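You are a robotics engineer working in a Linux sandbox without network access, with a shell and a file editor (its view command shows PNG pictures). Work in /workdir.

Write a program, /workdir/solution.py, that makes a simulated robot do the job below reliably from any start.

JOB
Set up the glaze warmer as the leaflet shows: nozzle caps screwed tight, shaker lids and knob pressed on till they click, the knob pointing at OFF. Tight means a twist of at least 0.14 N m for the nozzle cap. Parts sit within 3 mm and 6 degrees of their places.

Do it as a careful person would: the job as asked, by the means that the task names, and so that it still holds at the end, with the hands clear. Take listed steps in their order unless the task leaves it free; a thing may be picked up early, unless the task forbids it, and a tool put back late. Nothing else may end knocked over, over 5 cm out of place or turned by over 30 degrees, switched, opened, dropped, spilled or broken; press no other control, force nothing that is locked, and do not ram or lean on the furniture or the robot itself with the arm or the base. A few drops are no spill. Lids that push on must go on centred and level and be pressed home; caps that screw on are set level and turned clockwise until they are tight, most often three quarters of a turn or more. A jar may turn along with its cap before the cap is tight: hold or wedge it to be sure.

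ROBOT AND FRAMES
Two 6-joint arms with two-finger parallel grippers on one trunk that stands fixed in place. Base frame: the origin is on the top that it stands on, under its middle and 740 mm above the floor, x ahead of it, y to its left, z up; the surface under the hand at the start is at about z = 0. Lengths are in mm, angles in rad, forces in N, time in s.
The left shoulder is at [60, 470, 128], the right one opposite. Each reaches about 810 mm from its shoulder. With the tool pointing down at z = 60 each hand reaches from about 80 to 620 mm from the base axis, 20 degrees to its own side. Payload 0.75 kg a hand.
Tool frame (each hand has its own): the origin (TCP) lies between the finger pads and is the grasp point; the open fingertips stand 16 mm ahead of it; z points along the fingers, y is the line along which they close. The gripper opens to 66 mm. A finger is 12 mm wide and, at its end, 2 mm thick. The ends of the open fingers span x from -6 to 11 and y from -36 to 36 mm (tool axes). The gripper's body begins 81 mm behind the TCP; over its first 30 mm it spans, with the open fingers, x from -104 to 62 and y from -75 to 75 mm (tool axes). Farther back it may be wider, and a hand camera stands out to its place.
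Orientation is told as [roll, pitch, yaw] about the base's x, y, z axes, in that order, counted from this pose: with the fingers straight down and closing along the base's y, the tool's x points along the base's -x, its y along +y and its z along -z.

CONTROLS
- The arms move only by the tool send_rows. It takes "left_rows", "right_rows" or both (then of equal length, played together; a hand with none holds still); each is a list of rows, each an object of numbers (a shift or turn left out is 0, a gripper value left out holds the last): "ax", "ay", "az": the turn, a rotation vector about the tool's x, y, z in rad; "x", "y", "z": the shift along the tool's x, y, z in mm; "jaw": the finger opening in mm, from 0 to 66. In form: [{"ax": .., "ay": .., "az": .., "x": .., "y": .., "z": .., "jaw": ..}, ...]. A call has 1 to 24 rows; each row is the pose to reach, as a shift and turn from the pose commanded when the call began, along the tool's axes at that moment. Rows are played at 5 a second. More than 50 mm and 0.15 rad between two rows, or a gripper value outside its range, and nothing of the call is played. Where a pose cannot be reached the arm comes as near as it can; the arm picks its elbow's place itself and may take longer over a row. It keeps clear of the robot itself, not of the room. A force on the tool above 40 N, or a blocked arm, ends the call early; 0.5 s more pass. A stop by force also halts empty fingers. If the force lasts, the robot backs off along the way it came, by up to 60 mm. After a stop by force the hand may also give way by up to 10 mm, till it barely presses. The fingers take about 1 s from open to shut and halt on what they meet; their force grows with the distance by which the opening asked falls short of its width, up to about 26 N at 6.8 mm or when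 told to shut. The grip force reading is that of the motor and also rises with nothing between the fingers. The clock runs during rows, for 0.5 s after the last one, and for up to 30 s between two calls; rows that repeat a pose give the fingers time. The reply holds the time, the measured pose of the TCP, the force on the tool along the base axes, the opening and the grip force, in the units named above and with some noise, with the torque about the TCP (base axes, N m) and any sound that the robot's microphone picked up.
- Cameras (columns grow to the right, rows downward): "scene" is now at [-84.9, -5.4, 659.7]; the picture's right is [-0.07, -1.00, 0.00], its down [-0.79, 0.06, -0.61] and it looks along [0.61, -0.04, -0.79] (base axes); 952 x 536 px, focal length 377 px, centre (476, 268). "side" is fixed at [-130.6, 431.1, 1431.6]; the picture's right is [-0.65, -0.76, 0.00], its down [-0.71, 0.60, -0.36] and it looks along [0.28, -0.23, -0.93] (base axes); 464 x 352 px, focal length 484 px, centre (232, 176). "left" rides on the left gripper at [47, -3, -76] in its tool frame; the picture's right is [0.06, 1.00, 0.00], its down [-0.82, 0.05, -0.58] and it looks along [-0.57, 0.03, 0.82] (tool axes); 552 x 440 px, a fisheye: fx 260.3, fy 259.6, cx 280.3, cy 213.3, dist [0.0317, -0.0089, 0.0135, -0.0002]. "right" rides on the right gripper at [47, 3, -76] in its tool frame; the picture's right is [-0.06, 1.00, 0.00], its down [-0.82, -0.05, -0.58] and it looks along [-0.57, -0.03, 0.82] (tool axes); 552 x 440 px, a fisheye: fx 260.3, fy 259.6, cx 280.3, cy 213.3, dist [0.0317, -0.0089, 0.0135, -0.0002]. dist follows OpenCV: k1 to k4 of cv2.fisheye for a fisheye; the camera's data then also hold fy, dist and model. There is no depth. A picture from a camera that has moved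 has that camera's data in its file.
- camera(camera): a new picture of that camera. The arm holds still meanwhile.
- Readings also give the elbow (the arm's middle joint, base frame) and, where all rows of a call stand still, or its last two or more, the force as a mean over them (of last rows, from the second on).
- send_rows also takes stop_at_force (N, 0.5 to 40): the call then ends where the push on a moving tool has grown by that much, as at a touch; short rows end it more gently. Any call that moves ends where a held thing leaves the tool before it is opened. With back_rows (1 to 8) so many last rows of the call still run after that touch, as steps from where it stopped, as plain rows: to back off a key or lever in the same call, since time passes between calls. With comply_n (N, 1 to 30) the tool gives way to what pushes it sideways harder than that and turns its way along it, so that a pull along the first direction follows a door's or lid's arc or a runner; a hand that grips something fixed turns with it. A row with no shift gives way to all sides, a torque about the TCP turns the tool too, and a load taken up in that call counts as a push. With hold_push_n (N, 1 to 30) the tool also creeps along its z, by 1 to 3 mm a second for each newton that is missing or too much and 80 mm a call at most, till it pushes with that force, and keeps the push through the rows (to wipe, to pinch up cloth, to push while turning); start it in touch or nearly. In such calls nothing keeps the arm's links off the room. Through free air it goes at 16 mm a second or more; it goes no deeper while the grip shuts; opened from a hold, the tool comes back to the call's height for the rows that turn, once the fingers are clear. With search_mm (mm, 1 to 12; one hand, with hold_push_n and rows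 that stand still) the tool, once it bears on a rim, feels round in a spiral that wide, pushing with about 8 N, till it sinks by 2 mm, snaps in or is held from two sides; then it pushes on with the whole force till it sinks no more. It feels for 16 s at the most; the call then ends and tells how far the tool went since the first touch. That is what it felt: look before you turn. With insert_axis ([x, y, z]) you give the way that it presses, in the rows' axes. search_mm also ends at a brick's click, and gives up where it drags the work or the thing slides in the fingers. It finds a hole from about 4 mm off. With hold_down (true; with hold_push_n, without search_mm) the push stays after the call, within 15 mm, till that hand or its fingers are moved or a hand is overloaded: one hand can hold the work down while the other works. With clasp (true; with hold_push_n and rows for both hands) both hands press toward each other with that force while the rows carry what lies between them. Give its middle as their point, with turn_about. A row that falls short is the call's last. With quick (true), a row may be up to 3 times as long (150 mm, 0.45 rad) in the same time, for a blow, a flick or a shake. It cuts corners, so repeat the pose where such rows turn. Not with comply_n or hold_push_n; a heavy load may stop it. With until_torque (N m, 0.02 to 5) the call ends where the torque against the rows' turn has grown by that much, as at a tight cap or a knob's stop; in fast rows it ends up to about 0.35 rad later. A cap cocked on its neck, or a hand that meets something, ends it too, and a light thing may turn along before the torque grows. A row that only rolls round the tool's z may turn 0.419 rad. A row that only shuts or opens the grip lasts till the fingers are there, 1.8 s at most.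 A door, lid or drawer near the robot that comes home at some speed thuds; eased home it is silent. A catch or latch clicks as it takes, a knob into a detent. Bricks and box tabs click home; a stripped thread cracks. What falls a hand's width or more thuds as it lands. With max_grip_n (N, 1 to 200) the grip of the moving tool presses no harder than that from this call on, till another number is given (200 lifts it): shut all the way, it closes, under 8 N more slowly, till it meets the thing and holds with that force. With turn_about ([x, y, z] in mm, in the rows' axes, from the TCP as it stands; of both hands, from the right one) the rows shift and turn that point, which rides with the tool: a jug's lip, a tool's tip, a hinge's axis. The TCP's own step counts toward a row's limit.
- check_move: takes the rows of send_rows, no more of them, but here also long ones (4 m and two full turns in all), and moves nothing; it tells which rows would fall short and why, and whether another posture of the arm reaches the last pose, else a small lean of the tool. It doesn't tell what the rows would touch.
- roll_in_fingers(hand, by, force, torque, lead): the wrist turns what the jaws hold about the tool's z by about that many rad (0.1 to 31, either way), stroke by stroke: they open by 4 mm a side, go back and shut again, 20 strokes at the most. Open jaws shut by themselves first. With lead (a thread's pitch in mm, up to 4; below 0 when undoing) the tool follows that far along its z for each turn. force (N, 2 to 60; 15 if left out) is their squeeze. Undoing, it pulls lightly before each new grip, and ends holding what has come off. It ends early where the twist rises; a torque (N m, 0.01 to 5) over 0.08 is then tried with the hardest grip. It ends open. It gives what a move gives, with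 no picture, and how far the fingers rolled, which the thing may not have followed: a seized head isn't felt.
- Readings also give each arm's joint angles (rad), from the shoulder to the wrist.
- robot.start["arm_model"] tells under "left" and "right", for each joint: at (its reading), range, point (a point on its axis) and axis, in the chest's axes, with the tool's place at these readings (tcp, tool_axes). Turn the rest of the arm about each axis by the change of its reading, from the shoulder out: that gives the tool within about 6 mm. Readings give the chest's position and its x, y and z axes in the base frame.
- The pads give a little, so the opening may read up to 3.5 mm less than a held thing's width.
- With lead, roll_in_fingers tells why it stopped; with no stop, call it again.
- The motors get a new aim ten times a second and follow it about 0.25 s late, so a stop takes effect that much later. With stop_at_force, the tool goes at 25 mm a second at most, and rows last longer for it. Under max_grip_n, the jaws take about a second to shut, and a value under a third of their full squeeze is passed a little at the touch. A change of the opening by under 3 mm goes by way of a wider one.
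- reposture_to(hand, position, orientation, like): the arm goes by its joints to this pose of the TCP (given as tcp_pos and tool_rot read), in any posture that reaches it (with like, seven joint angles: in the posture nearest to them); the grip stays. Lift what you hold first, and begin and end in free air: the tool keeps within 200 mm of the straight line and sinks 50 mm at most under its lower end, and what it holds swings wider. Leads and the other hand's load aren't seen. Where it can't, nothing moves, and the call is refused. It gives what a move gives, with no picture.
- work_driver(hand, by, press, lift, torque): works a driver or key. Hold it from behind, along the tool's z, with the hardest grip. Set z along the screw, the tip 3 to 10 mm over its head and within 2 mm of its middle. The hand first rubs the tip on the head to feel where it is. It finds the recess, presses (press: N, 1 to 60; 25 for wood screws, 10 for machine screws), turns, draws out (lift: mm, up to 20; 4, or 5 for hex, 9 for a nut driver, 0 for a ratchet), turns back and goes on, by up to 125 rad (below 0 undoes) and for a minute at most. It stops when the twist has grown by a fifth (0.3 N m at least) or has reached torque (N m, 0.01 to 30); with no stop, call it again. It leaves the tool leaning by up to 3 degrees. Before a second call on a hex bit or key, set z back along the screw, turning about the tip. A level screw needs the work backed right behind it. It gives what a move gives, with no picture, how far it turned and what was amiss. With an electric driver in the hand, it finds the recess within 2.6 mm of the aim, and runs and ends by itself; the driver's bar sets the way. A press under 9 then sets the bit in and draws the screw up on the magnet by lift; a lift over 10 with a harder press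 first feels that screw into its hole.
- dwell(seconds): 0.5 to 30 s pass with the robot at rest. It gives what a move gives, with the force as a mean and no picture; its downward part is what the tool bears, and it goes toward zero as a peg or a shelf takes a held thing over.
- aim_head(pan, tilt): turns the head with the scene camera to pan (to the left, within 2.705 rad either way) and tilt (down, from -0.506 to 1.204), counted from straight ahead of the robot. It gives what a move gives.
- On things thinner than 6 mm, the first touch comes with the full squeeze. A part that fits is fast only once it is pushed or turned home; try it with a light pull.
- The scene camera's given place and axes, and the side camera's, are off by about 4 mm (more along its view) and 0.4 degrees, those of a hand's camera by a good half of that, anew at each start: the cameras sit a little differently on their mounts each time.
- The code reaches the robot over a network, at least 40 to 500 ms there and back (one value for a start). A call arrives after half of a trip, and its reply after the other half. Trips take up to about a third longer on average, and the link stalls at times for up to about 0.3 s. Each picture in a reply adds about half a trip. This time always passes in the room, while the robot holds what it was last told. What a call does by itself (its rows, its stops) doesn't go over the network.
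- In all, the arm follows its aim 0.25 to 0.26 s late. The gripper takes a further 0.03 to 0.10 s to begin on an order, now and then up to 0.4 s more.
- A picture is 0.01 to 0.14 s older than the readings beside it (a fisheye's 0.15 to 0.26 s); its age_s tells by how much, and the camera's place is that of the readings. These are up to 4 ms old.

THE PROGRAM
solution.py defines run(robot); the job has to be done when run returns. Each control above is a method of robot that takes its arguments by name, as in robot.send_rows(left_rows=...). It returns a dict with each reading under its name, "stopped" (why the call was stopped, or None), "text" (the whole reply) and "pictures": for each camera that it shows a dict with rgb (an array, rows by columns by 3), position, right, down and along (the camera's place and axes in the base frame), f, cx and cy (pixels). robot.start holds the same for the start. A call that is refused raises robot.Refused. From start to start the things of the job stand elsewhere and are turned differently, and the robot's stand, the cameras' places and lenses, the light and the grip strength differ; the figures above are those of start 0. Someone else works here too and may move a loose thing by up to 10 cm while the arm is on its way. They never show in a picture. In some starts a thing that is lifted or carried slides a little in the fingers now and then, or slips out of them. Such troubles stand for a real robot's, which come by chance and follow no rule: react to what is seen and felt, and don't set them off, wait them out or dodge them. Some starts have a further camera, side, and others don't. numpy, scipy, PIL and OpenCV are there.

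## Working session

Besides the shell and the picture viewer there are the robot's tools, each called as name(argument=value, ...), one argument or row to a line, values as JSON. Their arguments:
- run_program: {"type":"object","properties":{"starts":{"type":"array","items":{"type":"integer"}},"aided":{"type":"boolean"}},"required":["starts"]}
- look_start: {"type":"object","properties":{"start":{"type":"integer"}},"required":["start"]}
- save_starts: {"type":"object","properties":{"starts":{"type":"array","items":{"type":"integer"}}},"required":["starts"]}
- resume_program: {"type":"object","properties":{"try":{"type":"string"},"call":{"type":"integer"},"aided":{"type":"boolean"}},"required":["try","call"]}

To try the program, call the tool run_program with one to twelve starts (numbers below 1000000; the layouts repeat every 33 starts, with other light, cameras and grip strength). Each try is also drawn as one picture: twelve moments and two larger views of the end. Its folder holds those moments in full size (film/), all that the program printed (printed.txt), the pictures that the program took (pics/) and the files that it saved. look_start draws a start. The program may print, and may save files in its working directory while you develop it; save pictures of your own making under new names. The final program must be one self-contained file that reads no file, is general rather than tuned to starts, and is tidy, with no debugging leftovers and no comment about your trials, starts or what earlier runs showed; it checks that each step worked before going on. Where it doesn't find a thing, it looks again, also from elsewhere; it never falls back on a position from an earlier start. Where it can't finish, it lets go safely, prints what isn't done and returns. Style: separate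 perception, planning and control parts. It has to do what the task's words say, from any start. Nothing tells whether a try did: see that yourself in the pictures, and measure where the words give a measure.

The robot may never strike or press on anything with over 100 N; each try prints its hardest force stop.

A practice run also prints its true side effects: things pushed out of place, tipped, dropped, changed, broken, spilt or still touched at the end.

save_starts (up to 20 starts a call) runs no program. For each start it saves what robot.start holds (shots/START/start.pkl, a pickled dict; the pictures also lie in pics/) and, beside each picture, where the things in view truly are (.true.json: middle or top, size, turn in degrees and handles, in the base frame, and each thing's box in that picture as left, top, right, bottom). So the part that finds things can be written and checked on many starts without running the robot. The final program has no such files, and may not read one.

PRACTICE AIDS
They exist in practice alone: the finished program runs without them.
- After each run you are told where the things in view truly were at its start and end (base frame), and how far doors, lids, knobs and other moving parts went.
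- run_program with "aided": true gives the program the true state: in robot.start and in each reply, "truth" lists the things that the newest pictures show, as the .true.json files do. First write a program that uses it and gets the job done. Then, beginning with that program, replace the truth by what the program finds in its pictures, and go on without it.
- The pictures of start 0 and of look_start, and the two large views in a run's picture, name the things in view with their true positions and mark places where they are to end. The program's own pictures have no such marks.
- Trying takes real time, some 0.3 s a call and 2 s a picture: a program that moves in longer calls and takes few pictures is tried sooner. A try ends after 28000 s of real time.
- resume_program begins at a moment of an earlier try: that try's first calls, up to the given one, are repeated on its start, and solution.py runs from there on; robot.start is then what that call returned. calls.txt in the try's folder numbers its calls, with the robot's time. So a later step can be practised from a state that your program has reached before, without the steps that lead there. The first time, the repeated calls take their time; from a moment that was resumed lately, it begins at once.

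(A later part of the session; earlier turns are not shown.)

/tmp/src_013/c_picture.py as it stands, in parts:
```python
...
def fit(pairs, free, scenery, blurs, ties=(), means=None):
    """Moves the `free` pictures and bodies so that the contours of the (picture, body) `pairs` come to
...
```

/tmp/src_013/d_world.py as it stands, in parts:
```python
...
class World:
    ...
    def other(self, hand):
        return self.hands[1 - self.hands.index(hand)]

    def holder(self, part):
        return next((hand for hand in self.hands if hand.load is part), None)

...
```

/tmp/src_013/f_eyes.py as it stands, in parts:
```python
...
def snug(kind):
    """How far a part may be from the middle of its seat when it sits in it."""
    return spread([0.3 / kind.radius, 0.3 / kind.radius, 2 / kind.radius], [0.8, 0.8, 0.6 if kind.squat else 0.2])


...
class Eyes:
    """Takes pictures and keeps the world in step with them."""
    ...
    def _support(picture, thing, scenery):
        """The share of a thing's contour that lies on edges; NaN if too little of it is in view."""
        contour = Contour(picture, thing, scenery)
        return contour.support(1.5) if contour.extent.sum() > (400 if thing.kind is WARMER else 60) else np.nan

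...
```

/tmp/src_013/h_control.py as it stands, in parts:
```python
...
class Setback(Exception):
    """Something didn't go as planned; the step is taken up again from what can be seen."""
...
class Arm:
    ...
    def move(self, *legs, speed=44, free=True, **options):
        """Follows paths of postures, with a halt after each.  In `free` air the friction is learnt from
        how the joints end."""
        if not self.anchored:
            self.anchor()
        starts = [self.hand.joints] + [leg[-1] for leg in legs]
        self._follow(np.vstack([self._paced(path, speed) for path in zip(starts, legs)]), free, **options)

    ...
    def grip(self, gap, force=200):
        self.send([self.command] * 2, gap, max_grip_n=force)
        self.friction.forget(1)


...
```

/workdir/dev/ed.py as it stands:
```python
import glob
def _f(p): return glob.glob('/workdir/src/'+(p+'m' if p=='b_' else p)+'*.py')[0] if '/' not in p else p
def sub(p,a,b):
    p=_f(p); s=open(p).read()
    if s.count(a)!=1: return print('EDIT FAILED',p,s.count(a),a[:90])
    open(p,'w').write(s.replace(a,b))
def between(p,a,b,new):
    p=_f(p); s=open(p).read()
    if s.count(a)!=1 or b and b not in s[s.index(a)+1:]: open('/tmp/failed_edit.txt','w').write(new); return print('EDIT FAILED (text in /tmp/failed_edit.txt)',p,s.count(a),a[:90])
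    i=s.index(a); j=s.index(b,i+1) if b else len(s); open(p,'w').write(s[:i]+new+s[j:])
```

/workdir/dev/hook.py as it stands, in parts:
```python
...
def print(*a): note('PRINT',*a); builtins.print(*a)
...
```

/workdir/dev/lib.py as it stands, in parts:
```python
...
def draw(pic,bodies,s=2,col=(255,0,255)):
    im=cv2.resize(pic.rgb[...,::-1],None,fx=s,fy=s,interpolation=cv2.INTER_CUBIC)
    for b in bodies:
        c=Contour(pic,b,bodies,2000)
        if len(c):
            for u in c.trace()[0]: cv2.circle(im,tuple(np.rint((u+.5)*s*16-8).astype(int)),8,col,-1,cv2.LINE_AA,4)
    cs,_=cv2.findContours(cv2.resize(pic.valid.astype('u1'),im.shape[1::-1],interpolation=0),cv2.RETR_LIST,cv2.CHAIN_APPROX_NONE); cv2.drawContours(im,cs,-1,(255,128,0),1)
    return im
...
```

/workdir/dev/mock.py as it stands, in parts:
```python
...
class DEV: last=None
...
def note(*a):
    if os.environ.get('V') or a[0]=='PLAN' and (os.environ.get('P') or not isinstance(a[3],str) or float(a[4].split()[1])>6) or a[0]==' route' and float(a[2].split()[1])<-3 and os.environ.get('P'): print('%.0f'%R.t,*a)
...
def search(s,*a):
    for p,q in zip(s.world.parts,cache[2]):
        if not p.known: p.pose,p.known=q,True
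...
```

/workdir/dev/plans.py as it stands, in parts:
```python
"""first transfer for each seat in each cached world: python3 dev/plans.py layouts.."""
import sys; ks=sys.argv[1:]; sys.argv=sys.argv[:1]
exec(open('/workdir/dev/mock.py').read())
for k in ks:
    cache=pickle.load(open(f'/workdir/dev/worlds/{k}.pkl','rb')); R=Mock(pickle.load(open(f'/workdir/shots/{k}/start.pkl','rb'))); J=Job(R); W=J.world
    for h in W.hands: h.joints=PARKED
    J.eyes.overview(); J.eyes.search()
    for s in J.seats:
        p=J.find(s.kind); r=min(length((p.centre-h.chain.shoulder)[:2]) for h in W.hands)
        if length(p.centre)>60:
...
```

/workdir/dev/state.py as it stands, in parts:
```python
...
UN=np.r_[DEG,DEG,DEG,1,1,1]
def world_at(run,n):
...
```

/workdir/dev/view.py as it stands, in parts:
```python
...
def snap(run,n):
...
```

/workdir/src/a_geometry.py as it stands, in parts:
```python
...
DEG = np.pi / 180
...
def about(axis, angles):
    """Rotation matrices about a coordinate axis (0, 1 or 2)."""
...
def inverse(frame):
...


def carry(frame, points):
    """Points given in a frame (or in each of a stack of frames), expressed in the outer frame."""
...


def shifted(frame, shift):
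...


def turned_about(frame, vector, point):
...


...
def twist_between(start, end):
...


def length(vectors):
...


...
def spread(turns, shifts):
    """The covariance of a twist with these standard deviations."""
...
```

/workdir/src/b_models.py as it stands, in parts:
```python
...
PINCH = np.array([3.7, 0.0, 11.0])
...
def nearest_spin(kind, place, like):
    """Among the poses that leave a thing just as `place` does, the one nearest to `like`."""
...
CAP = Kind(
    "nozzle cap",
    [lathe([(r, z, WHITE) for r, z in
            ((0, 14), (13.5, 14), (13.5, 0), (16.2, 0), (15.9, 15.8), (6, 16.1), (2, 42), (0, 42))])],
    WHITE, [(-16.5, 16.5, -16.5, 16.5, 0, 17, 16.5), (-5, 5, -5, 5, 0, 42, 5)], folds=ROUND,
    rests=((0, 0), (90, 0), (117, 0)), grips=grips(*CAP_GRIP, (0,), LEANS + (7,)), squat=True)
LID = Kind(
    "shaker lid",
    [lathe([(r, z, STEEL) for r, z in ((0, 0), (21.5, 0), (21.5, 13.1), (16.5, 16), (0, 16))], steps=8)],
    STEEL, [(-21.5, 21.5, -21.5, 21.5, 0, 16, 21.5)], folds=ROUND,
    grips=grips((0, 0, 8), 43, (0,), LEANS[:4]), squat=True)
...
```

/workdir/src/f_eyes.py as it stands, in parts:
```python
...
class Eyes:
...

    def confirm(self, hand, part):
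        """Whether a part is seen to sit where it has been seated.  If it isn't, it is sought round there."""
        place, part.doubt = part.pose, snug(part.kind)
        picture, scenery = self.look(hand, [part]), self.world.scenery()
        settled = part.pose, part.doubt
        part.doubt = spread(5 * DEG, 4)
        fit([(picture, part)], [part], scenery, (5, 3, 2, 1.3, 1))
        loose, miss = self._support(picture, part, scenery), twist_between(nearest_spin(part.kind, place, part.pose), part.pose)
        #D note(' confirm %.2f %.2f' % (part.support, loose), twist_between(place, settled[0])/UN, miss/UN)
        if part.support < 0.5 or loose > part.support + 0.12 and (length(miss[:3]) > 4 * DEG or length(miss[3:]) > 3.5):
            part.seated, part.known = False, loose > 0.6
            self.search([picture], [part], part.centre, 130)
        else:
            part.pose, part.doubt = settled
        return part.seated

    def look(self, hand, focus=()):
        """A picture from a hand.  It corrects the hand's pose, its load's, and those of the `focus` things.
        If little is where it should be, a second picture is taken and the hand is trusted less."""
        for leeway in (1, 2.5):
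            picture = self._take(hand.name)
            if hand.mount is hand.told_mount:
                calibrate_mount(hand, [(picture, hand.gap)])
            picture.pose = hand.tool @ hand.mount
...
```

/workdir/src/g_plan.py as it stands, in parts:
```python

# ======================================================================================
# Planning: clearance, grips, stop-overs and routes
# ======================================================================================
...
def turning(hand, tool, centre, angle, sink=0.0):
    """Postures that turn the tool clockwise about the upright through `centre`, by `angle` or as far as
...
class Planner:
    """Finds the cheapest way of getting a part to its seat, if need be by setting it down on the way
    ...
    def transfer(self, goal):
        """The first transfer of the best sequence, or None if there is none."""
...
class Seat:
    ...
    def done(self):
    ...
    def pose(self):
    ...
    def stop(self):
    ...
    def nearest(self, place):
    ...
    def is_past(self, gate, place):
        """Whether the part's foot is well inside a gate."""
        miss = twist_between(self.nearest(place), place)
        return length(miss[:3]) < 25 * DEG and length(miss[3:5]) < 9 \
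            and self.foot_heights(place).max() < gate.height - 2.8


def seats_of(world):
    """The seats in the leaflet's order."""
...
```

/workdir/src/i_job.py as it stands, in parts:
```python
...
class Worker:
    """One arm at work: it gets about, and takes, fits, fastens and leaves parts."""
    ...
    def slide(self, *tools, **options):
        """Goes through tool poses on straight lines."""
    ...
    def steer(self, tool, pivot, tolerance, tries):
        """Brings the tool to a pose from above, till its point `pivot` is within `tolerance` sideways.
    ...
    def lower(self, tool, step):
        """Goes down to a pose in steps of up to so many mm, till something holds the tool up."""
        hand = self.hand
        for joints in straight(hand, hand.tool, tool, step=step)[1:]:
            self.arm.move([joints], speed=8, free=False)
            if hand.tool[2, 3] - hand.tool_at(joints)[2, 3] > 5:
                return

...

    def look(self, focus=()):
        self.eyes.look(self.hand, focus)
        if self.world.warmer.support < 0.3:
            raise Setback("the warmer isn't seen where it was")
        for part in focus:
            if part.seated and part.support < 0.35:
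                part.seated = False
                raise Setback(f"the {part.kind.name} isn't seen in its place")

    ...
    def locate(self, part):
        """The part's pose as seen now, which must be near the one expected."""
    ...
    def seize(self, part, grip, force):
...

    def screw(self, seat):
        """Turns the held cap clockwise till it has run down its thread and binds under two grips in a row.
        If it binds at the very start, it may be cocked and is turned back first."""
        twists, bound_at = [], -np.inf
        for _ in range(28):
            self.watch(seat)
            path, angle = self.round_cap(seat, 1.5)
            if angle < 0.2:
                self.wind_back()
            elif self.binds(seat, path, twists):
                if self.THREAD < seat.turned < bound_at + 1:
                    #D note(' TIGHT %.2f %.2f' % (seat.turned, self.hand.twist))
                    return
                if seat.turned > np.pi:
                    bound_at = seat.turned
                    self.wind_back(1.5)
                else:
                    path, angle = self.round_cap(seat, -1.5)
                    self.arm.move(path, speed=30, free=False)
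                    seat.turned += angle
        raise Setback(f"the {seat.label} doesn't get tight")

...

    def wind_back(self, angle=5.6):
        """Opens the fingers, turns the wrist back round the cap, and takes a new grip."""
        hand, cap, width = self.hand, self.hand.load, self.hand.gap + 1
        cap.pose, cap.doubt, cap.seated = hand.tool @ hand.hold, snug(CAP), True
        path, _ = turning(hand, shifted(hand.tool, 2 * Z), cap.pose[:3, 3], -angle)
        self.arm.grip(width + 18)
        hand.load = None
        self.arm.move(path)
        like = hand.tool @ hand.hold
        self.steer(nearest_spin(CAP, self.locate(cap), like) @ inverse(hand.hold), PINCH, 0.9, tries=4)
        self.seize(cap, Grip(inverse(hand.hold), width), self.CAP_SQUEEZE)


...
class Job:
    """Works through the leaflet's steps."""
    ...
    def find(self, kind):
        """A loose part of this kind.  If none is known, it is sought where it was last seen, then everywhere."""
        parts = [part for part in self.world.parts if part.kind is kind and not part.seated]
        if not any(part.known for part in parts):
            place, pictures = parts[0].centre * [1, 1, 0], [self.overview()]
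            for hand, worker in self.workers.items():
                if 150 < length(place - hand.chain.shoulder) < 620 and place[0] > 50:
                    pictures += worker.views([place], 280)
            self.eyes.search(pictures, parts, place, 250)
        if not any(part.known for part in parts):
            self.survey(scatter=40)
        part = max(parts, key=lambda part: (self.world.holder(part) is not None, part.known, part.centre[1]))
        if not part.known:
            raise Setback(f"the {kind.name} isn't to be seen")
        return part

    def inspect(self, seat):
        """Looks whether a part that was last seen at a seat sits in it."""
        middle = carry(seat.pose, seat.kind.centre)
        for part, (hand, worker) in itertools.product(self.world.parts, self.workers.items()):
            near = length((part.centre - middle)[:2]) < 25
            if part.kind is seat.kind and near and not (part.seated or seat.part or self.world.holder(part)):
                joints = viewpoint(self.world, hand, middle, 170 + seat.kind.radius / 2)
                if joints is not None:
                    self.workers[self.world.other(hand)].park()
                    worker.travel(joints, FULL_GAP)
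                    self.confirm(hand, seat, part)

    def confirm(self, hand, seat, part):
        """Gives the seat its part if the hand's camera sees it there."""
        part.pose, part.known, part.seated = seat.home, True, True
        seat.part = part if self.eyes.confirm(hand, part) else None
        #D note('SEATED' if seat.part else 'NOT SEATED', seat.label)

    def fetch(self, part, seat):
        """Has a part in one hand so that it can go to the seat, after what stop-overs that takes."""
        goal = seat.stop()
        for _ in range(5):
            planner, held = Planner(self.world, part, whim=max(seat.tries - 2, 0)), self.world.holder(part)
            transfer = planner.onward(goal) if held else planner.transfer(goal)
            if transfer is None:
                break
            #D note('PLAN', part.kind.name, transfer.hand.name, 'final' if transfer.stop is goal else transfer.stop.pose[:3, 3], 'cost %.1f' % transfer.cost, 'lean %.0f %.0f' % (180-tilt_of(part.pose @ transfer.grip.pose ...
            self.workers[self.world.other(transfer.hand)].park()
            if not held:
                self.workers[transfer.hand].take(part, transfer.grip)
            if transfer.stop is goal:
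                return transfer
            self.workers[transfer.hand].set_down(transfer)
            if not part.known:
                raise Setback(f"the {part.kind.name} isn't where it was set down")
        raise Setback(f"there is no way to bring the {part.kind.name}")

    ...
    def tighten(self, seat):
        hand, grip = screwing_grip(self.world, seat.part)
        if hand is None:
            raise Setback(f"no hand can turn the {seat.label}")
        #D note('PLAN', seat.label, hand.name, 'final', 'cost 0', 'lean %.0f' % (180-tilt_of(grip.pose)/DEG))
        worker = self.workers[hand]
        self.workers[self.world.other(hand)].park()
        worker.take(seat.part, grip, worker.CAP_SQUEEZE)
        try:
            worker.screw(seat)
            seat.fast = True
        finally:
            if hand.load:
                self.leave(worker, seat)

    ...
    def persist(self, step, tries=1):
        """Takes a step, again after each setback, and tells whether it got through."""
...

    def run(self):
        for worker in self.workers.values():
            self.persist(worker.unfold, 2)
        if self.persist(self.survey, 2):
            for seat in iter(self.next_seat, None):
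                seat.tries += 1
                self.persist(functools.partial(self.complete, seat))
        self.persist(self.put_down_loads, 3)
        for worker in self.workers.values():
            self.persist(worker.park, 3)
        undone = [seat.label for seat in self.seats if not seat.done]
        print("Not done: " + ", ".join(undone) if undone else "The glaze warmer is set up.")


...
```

```bash
cd /workdir && python3 - <<'E'
import sys; sys.path.insert(0,'dev')
from ed import *
sub('g_','< gate.height - 2.8','< gate.height - 0.4 * gate.stroke')
sub('i_','def screw(self, seat):','def screw(self, seat, grip):')
sub('i_','self.wind_back()','self.wind_back(grip, 5.6)')
sub('i_','self.wind_back(1.5)','self.wind_back(grip, 1.5)')
sub('i_','worker.screw(seat)','worker.screw(seat, grip)')
sub('i_','''        hand = self.hand
        for stroke in np.array_split(path[1:], (len(path) + 1) // 3):
            before = hand.tool
''','''        hand, path = self.hand, path[1:]
        while len(path):
            before, (stroke, path) = hand.tool, np.split(path, [2 if seat.turned > self.THREAD - 0.4 else 4])
''')
between('i_','    def wind_back(','''# ======================================================================================
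# The job''','''    def wind_back(self, grip, angle):
        """Opens the fingers, turns the wrist back round the cap, and grips it anew."""
        hand, cap = self.hand, self.hand.load
        cap.pose, cap.doubt, cap.seated = hand.tool @ hand.hold, snug(CAP), True
        path, _ = turning(hand, shifted(hand.tool, 2 * Z), cap.pose[:3, 3], -angle)
        self.arm.grip(grip.width + 18)
        hand.load = None
        self.arm.move(path)
        like = hand.tool @ inverse(grip.pose)
        self.steer(nearest_spin(CAP, self.locate(cap), like) @ grip.pose, PINCH, 0.9, tries=4)
        self.seize(cap, grip, self.CAP_SQUEEZE)


''')
between('f_','    def confirm(self','    def look(self','''    def confirm(self, hand, part):
        """Whether a part is seen to sit where it has been seated, and not better if it is taken to be
        shifted or to lean.  If it doesn't sit there, it is sought round there."""
        place, part.doubt = part.pose, snug(part.kind)
        picture, scenery = self.look(hand, [part]), self.world.scenery()
        settled, starts, fits = (part.pose, part.doubt), [part.pose], []
        if part.support < 0.72:
            starts += [turned_about(place, 7 * DEG * axis, part.centre) for axis in about(2, np.arange(6) * np.pi / 3)[:, 0]]
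        for start in starts:
            part.pose, part.doubt = start, spread(5 * DEG, 4)
            fit([(picture, part)], [part], scenery, (5, 3, 2, 1.3, 1))
            fits.append((np.nan_to_num(self._support(picture, part, scenery)), part.pose, part.doubt))
        loose, part.pose, part.doubt = max(fits, key=lambda result: result[0])
        miss = twist_between(nearest_spin(part.kind, place, part.pose), part.pose)
        #D note(' confirm', part.kind.name, '%.2f %.2f' % (part.support, loose), twist_between(place, settled[0])/UN, miss/UN)
        if part.support < 0.5 or loose > part.support + 0.12 and (length(miss[:3]) > 4 * DEG or length(miss[3:]) > 3.5):
            part.seated, part.known = False, loose > 0.6
            self.search([picture], [part], part.centre, 130)
        else:
            part.pose, part.doubt = settled
        return part.seated

''')
between('i_','    def confirm(self, hand, seat','    def fetch(','''    def confirm(self, hand, seat, part):
        """Gives the seat its part if the hand's camera sees it there.  A cap or lid that isn't there may ride
        on a host that leans; then the host has to be put right first."""
        home = seat.home
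        part.pose, part.known, part.seated = home, True, True
        seat.part = part if self.eyes.confirm(hand, part) else None
        #D note('SEATED' if seat.part else 'NOT SEATED', seat.label)
        if seat.part is None and seat.kind in (CAP, LID) and not (seat.host.seated and self.eyes.confirm(hand, seat.host)):
            part.pose, part.known = home, False
            raise Setback(f"the {seat.host.kind.name} doesn't sit in its place")

''')
sub('i_','''        raise Setback(f"there is no way to bring the {part.kind.name}")''','''        part.known = self.world.holder(part) is not None
        raise Setback(f"there is no way to bring the {part.kind.name}")''')
E
cat > /tmp/t2.py <<'E'
import sys; sys.path.insert(0,'/workdir/dev')
from state import *
np.set_printoptions(precision=1,suppress=True,linewidth=220)
W,h,p=world_at('013_64',371)
e=Eyes(None,W); e._take=lambda c: snap('013_64',371)[0]
b=W.parts[4]; P=b.pose; print(e.confirm(h,b),b.known,b.support,twist_between(P,b.pose)/UN)
s=seats_of(W)[5]; print(s.is_past(s.gates[0],b.pose),twist_between(s.nearest(b.pose),b.pose)/UN)
for q in W.parts:
    if q.kind is CAP and length((q.centre-b.centre)[:2])<25: q.known=False
t=Planner(W,b).transfer(g:=s.stop()); print(t.hand.name,t.stop is g,t.cost,t.grip.pose)
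cv2.imwrite('/workdir/v/a.png',np.hstack([draw(p,[],1.5),draw(p,[b],1.5)]))
E
OMP_NUM_THREADS=1 python3 /tmp/t2.py; grep -h " confirm" runs/01[03]_*/notes.txt | sort -k4 -n | head -12
```

```text
False True 0.5869896317082766 [-5.9  1.8  2.8 -1.4 -3.6  4. ]
True [-6.3  1.  -0.5 -1.1 -2.6  2.8]
right True 1.0349394207618468 [[ 1.  -0.  -0.3 -0.7]
 [ 0.  -1.  -0.   0. ]
 [-0.3 -0.  -1.  95.6]
 [ 0.   0.   0.   1. ]]
371 641  confirm 0.27 0.41 [0.0 0.0 0.0 0.0 0.0 0.0] [-16.2  -8.4   0.0   2.1  -9.0  -0.4]
407 753  confirm 0.56 0.51 [-0.0  0.2 -7.5 -0.3 -0.2  0.8] [-2.3 -4.2 -0.0  2.7 -1.4 15.7]
728 1338  confirm 0.57 0.57 [-0.5  0.1 -1.6  0.1 -0.0 -0.2] [-1.2  1.1 -1.9 -0.3 -0.3 -0.0]
649 1140  confirm 0.59 0.59 [-0.2 -0.2 -1.6 -0.1  0.2  0.7] [-0.5 -0.2 -1.7 -0.9  0.0  2.0]
482 873  confirm 0.61 0.61 [-0.3 -0.4  0.6  0.5  1.1  0.3] [-0.6 -1.0  0.0  0.8  0.9  0.7]
584 1022  confirm 0.61 0.60 [-0.9 -0.1  1.8  0.3 -0.2  0.2] [-1.6  0.3  0.0  0.1 -0.5  0.4]
720 1324  confirm 0.61 0.55 [ 0.1 -0.3 -3.4 -0.5 -0.0  0.7] [-9.0  1.3 -0.0 -3.7 -4.6 11.0]
485 888  confirm 0.62 0.50 [ 0.1 -0.4 -0.4 -1.0  0.9  0.3] [-12.2   1.0   0.0  -4.3  -5.6  13.5]
603 1052  confirm 0.62 0.62 [ 0.0  0.5 -0.8 -0.3  0.2 -0.3] [-0.5  0.9 -1.3 -0.1 -0.1 -0.8]
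621 1037  confirm 0.62 0.62 [-0.3 -0.5  1.3 -0.3  0.3  0.7] [-0.7 -0.2  1.5 -1.2  0.2  2.1]
277 536  confirm 0.64 0.58 [ 0.0 -0.4  0.8  1.7 -0.1  0.0] [-14.7  -3.3   0.0   0.7  -5.3   8.7]
315 585  confirm 0.64 0.65 [ 0.0 -0.3  2.0  0.7  0.1  0.4] [ 0.1 -0.5  0.0  0.7  0.0  0.5]
```

View /workdir/v/a.png

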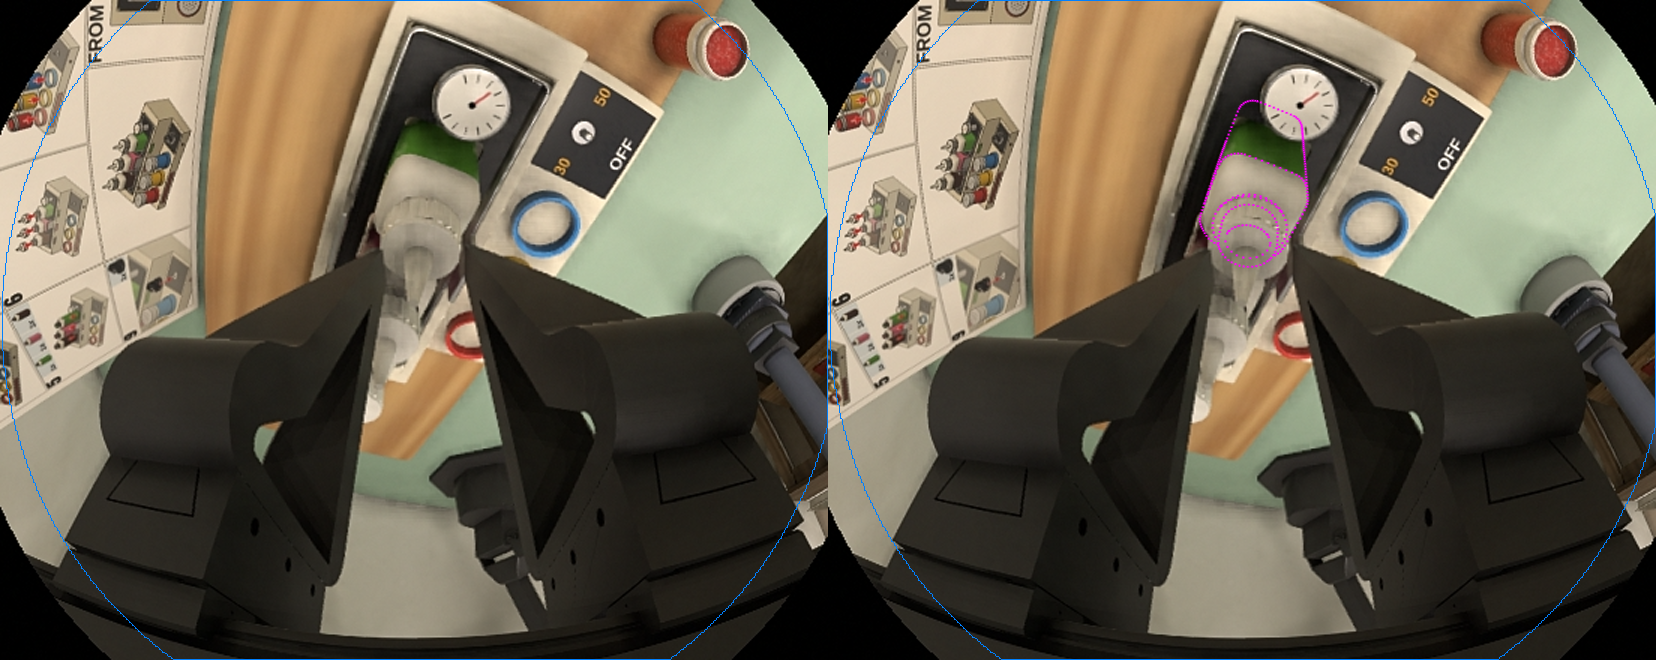

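```bash
cd /workdir && python3 - <<'E'
import sys; sys.path.insert(0,'dev')
from ed import *
between('i_','    def confirm(self, hand, seat','    def fetch(','''    def confirm(self, hand, seat, part):
        """Gives the seat its part if the hand's camera sees it there.  A cap that isn't there may ride on
        a bottle that leans; then the bottle has to be put right first."""
        in_place = seat.home, True, True
        part.pose, part.known, part.seated = in_place
        seat.part = part if self.eyes.confirm(hand, part) else None
        #D note('SEATED' if seat.part else 'NOT SEATED', seat.label)
        if seat.part is None and seat.kind is CAP and not (seat.host.seated and self.eyes.confirm(hand, seat.host)):
            part.pose, part.known, part.seated = in_place
            raise Setback(f"the {seat.host.kind.name} doesn't stand upright in its well")

''')
sub('i_','''near and not (part.seated or seat.part or self.world.holder(part)):''','''near and not (seat.part or self.world.holder(part)):''')
sub('i_','''        parts = [part for part in self.world.parts if part.kind is kind and not part.seated]
''','''        parts = [part for part in self.world.parts if part.kind is kind and all(seat.part is not part for seat in self.seats)]
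''')
between('i_','    def run(self):','        self.persist(self.put_down_loads, 3)','''    def work(self):
        for seat in iter(self.next_seat, None):
            seat.tries += 1
            self.persist(functools.partial(self.complete, seat))

    def review(self):
        """Looks once more at each of the topmost parts, now that the work round it is done."""
        for seat in self.seats[:-1]:
            if seat.done and all(other.host is not seat.part for other in self.seats):
                seat.part, seat.tries = None, 0
                self.work()

    def run(self):
        for worker in self.workers.values():
            self.persist(worker.unfold, 2)
        if self.persist(self.survey, 2):
            self.work()
            self.review()
''')
E
cat > dev/exp.py <<'E'
def wanted(seat): return True
_tighten=Job.tighten
def tighten(s,seat):
    if ['chocolate','strawberry','pandan'][int(DEV.log[0][2]['left_tcp_pos'][0]*10)%3] in seat.label: return _tighten(s,seat)
    seat.fast=True
Job.tighten=tighten
_screw=Worker.screw
def screw(s,seat,grip):
    _screw(s,seat,grip)
    k=int(DEV.log[0][2]['right_tcp_pos'][0]*10)%8
    if k<4 and not hasattr(DEV,'pushed'):
        DEV.pushed=1; print('provoking a lean',k); d=about(2,k*np.pi/2)[0]; piv=carry(seat.host.pose,50*Z)
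        s.slide(shifted(s.hand.tool,4*Z),shifted(turned_about(s.hand.tool,10*DEG*d,piv),3.5*Z),speed=5,free=False)
Worker.screw=screw
E
(OMP_NUM_THREADS=1 python3 dev/plans.py 2 3 5 9 11 15 16 18 > /tmp/p1.txt 2>&1 &  OMP_NUM_THREADS=1 python3 dev/plans.py 23 27 25 26 29 17 14 > /tmp/p2.txt 2>&1; OMP_NUM_THREADS=1 python3 dev/mock.py 11 27 >> /tmp/p2.txt 2>&1; wait); cat /tmp/p1.txt /tmp/p2.txt
```

```text
peak MB 187
2 thermometer r 172 cost 15.3 via w 33 foot 8 lean 36 ytilt -15
2 strawberry bottle r 169 cost 0.8 final w 42 foot 43 lean 0 ytilt -0
3 chocolate bottle r 157 cost 16.4 via w 42 foot 11 lean 33 ytilt -12
3 strawberry bottle r 222 cost 15.2 via w 42 foot 38 lean 0 ytilt 0
5 blue shaker r 166 cost 15.9 via w 40 foot 11 lean 20 ytilt -0
9 yellow shaker r 170 cost 15.5 via w 40 foot 17 lean 15 ytilt -15
9 blue shaker r 146 cost 2.4 final w 40 foot 11 lean 0 ytilt -0
11 thermometer r 150 cost 22.7 via w 14 foot 19 lean 33 ytilt 0
11 chocolate bottle r 170 cost 1.3 final w 42 foot 32 lean 15 ytilt -0
11 yellow shaker r 131 cost 38.1 via w 60 foot 7 lean 30 ytilt 0
15 strawberry bottle r 147 cost 7.6 final w 42 foot 27 lean 30 ytilt 0
15 blue shaker r 140 cost 2.4 final w 40 foot 15 lean 0 ytilt 0
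16 strawberry bottle r 154 cost 22.6 via w 42 foot 24 lean 24 ytilt -13
18 chocolate bottle r 176 cost 15.1 via w 42 foot 18 lean 20 ytilt -0
18 strawberry bottle r 172 cost 21.5 via w 42 foot 23 lean 14 ytilt -14
peak MB 187
23 chocolate bottle r 321 cost 15.9 via w 42 foot 177 lean 33 ytilt 12
27 strawberry bottle r 143 cost 35.9 via w 42 foot 4 lean 50 ytilt 17
25 yellow shaker r 184 cost 14.5 via w 40 foot 14 lean 0 ytilt 0
26 thermometer r 162 cost 19.2 via w 33 foot 5 lean 26 ytilt 15
26 strawberry bottle r 139 cost 4.4 final w 42 foot 15 lean 15 ytilt -0
26 blue shaker r 158 cost 15.5 via w 40 foot 16 lean 15 ytilt -15
29 thermometer r 171 cost 13.6 via w 33 foot 7 lean 33 ytilt 0
29 strawberry bottle r 161 cost 10.5 via w 42 foot 16 lean 45 ytilt 0
17 chocolate bottle r 136 cost 3.0 final w 42 foot 23 lean 15 ytilt -0
17 blue shaker r 162 cost 0.2 final w 40 foot 30 lean 1 ytilt 1
14 thermometer r 126 cost 27.8 final w 33 foot -0 lean 41 ytilt 11
14 yellow shaker r 151 cost 0.6 final w 40 foot 19 lean 0 ytilt 0
== 11
110 PLAN thermometer right [ 510.0 -422.4    1.2] cost 22.7 lean 33 33 [ 209.2 -482.4    9.7]
822 PLAN red shaker right [210.0 200.0  12.0] cost 8.9 lean 45 45 [ 118.5 -198.4   19.9]
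878 PLAN yellow shaker right [ 131.2 -301.2   19.9] cost 38.2 lean 30 0 [ 115.8 -351.3   20.0]
903 PLAN yellow shaker right [110.0 240.0   0.0] cost 9.0 lean 45 45 [ 110.0 -280.0   19.9]
The glaze warmer is set up.
views [2, 2, 1, 2, 2, 2, 2, 2, 2, 2, 2, 2, 2, 2, 2, 2]
sim 1131 calls 421 pics 192 cpu 73
== 27
110 PLAN thermometer right [ 250.0 -482.4    1.2] cost 8.0 lean 2 2 [ 145.5 -234.1    9.6]
200 PLAN strawberry bottle left [270.0 520.0   0.0] cost 35.9 lean 50 45 [ 72.3 327.4  20.9]
281 PLAN nozzle cap right final cost 6.1 lean 30 30 [ 382.7 -202.3   33.2]
657 PLAN nozzle cap right [ 110.0 -160.0    0.0] cost 11.6 lean 42 40 [ 412.3 -441.2   11.8]
942 PLAN shaker lid right final cost 7.6 lean 30 30 [ 299.6 -177.4   20.1]
The glaze warmer is set up.
views [2, 2, 1, 2, 2, 2, 2, 2, 2, 2, 2, 2, 2, 2, 2, 2]
sim 1086 calls 405 pics 188 cpu 50
peak MB 274
```

```bash
cd /workdir && cat dev/exp.py && wc -l src/*.py
```

```text
def wanted(seat): return True
_tighten=Job.tighten
def tighten(s,seat):
    if ['chocolate','strawberry','pandan'][int(DEV.log[0][2]['left_tcp_pos'][0]*10)%3] in seat.label: return _tighten(s,seat)
    seat.fast=True
Job.tighten=tighten
_screw=Worker.screw
def screw(s,seat,grip):
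    _screw(s,seat,grip)
    k=int(DEV.log[0][2]['right_tcp_pos'][0]*10)%8
    if k<4 and not hasattr(DEV,'pushed'):
        DEV.pushed=1; print('provoking a lean',k); d=about(2,k*np.pi/2)[0]; piv=carry(seat.host.pose,50*Z)
        s.slide(shifted(s.hand.tool,4*Z),shifted(turned_about(s.hand.tool,10*DEG*d,piv),3.5*Z),speed=5,free=False)
Worker.screw=screw
   296 src/a_geometry.py
    54 src/b_colours.py
   247 src/b_models.py
   279 src/c_picture.py
   196 src/d_world.py
   348 src/e_search.py
   252 src/f_eyes.py
   490 src/g_plan.py
   154 src/h_control.py
   480 src/i_job.py
  2796 total
```

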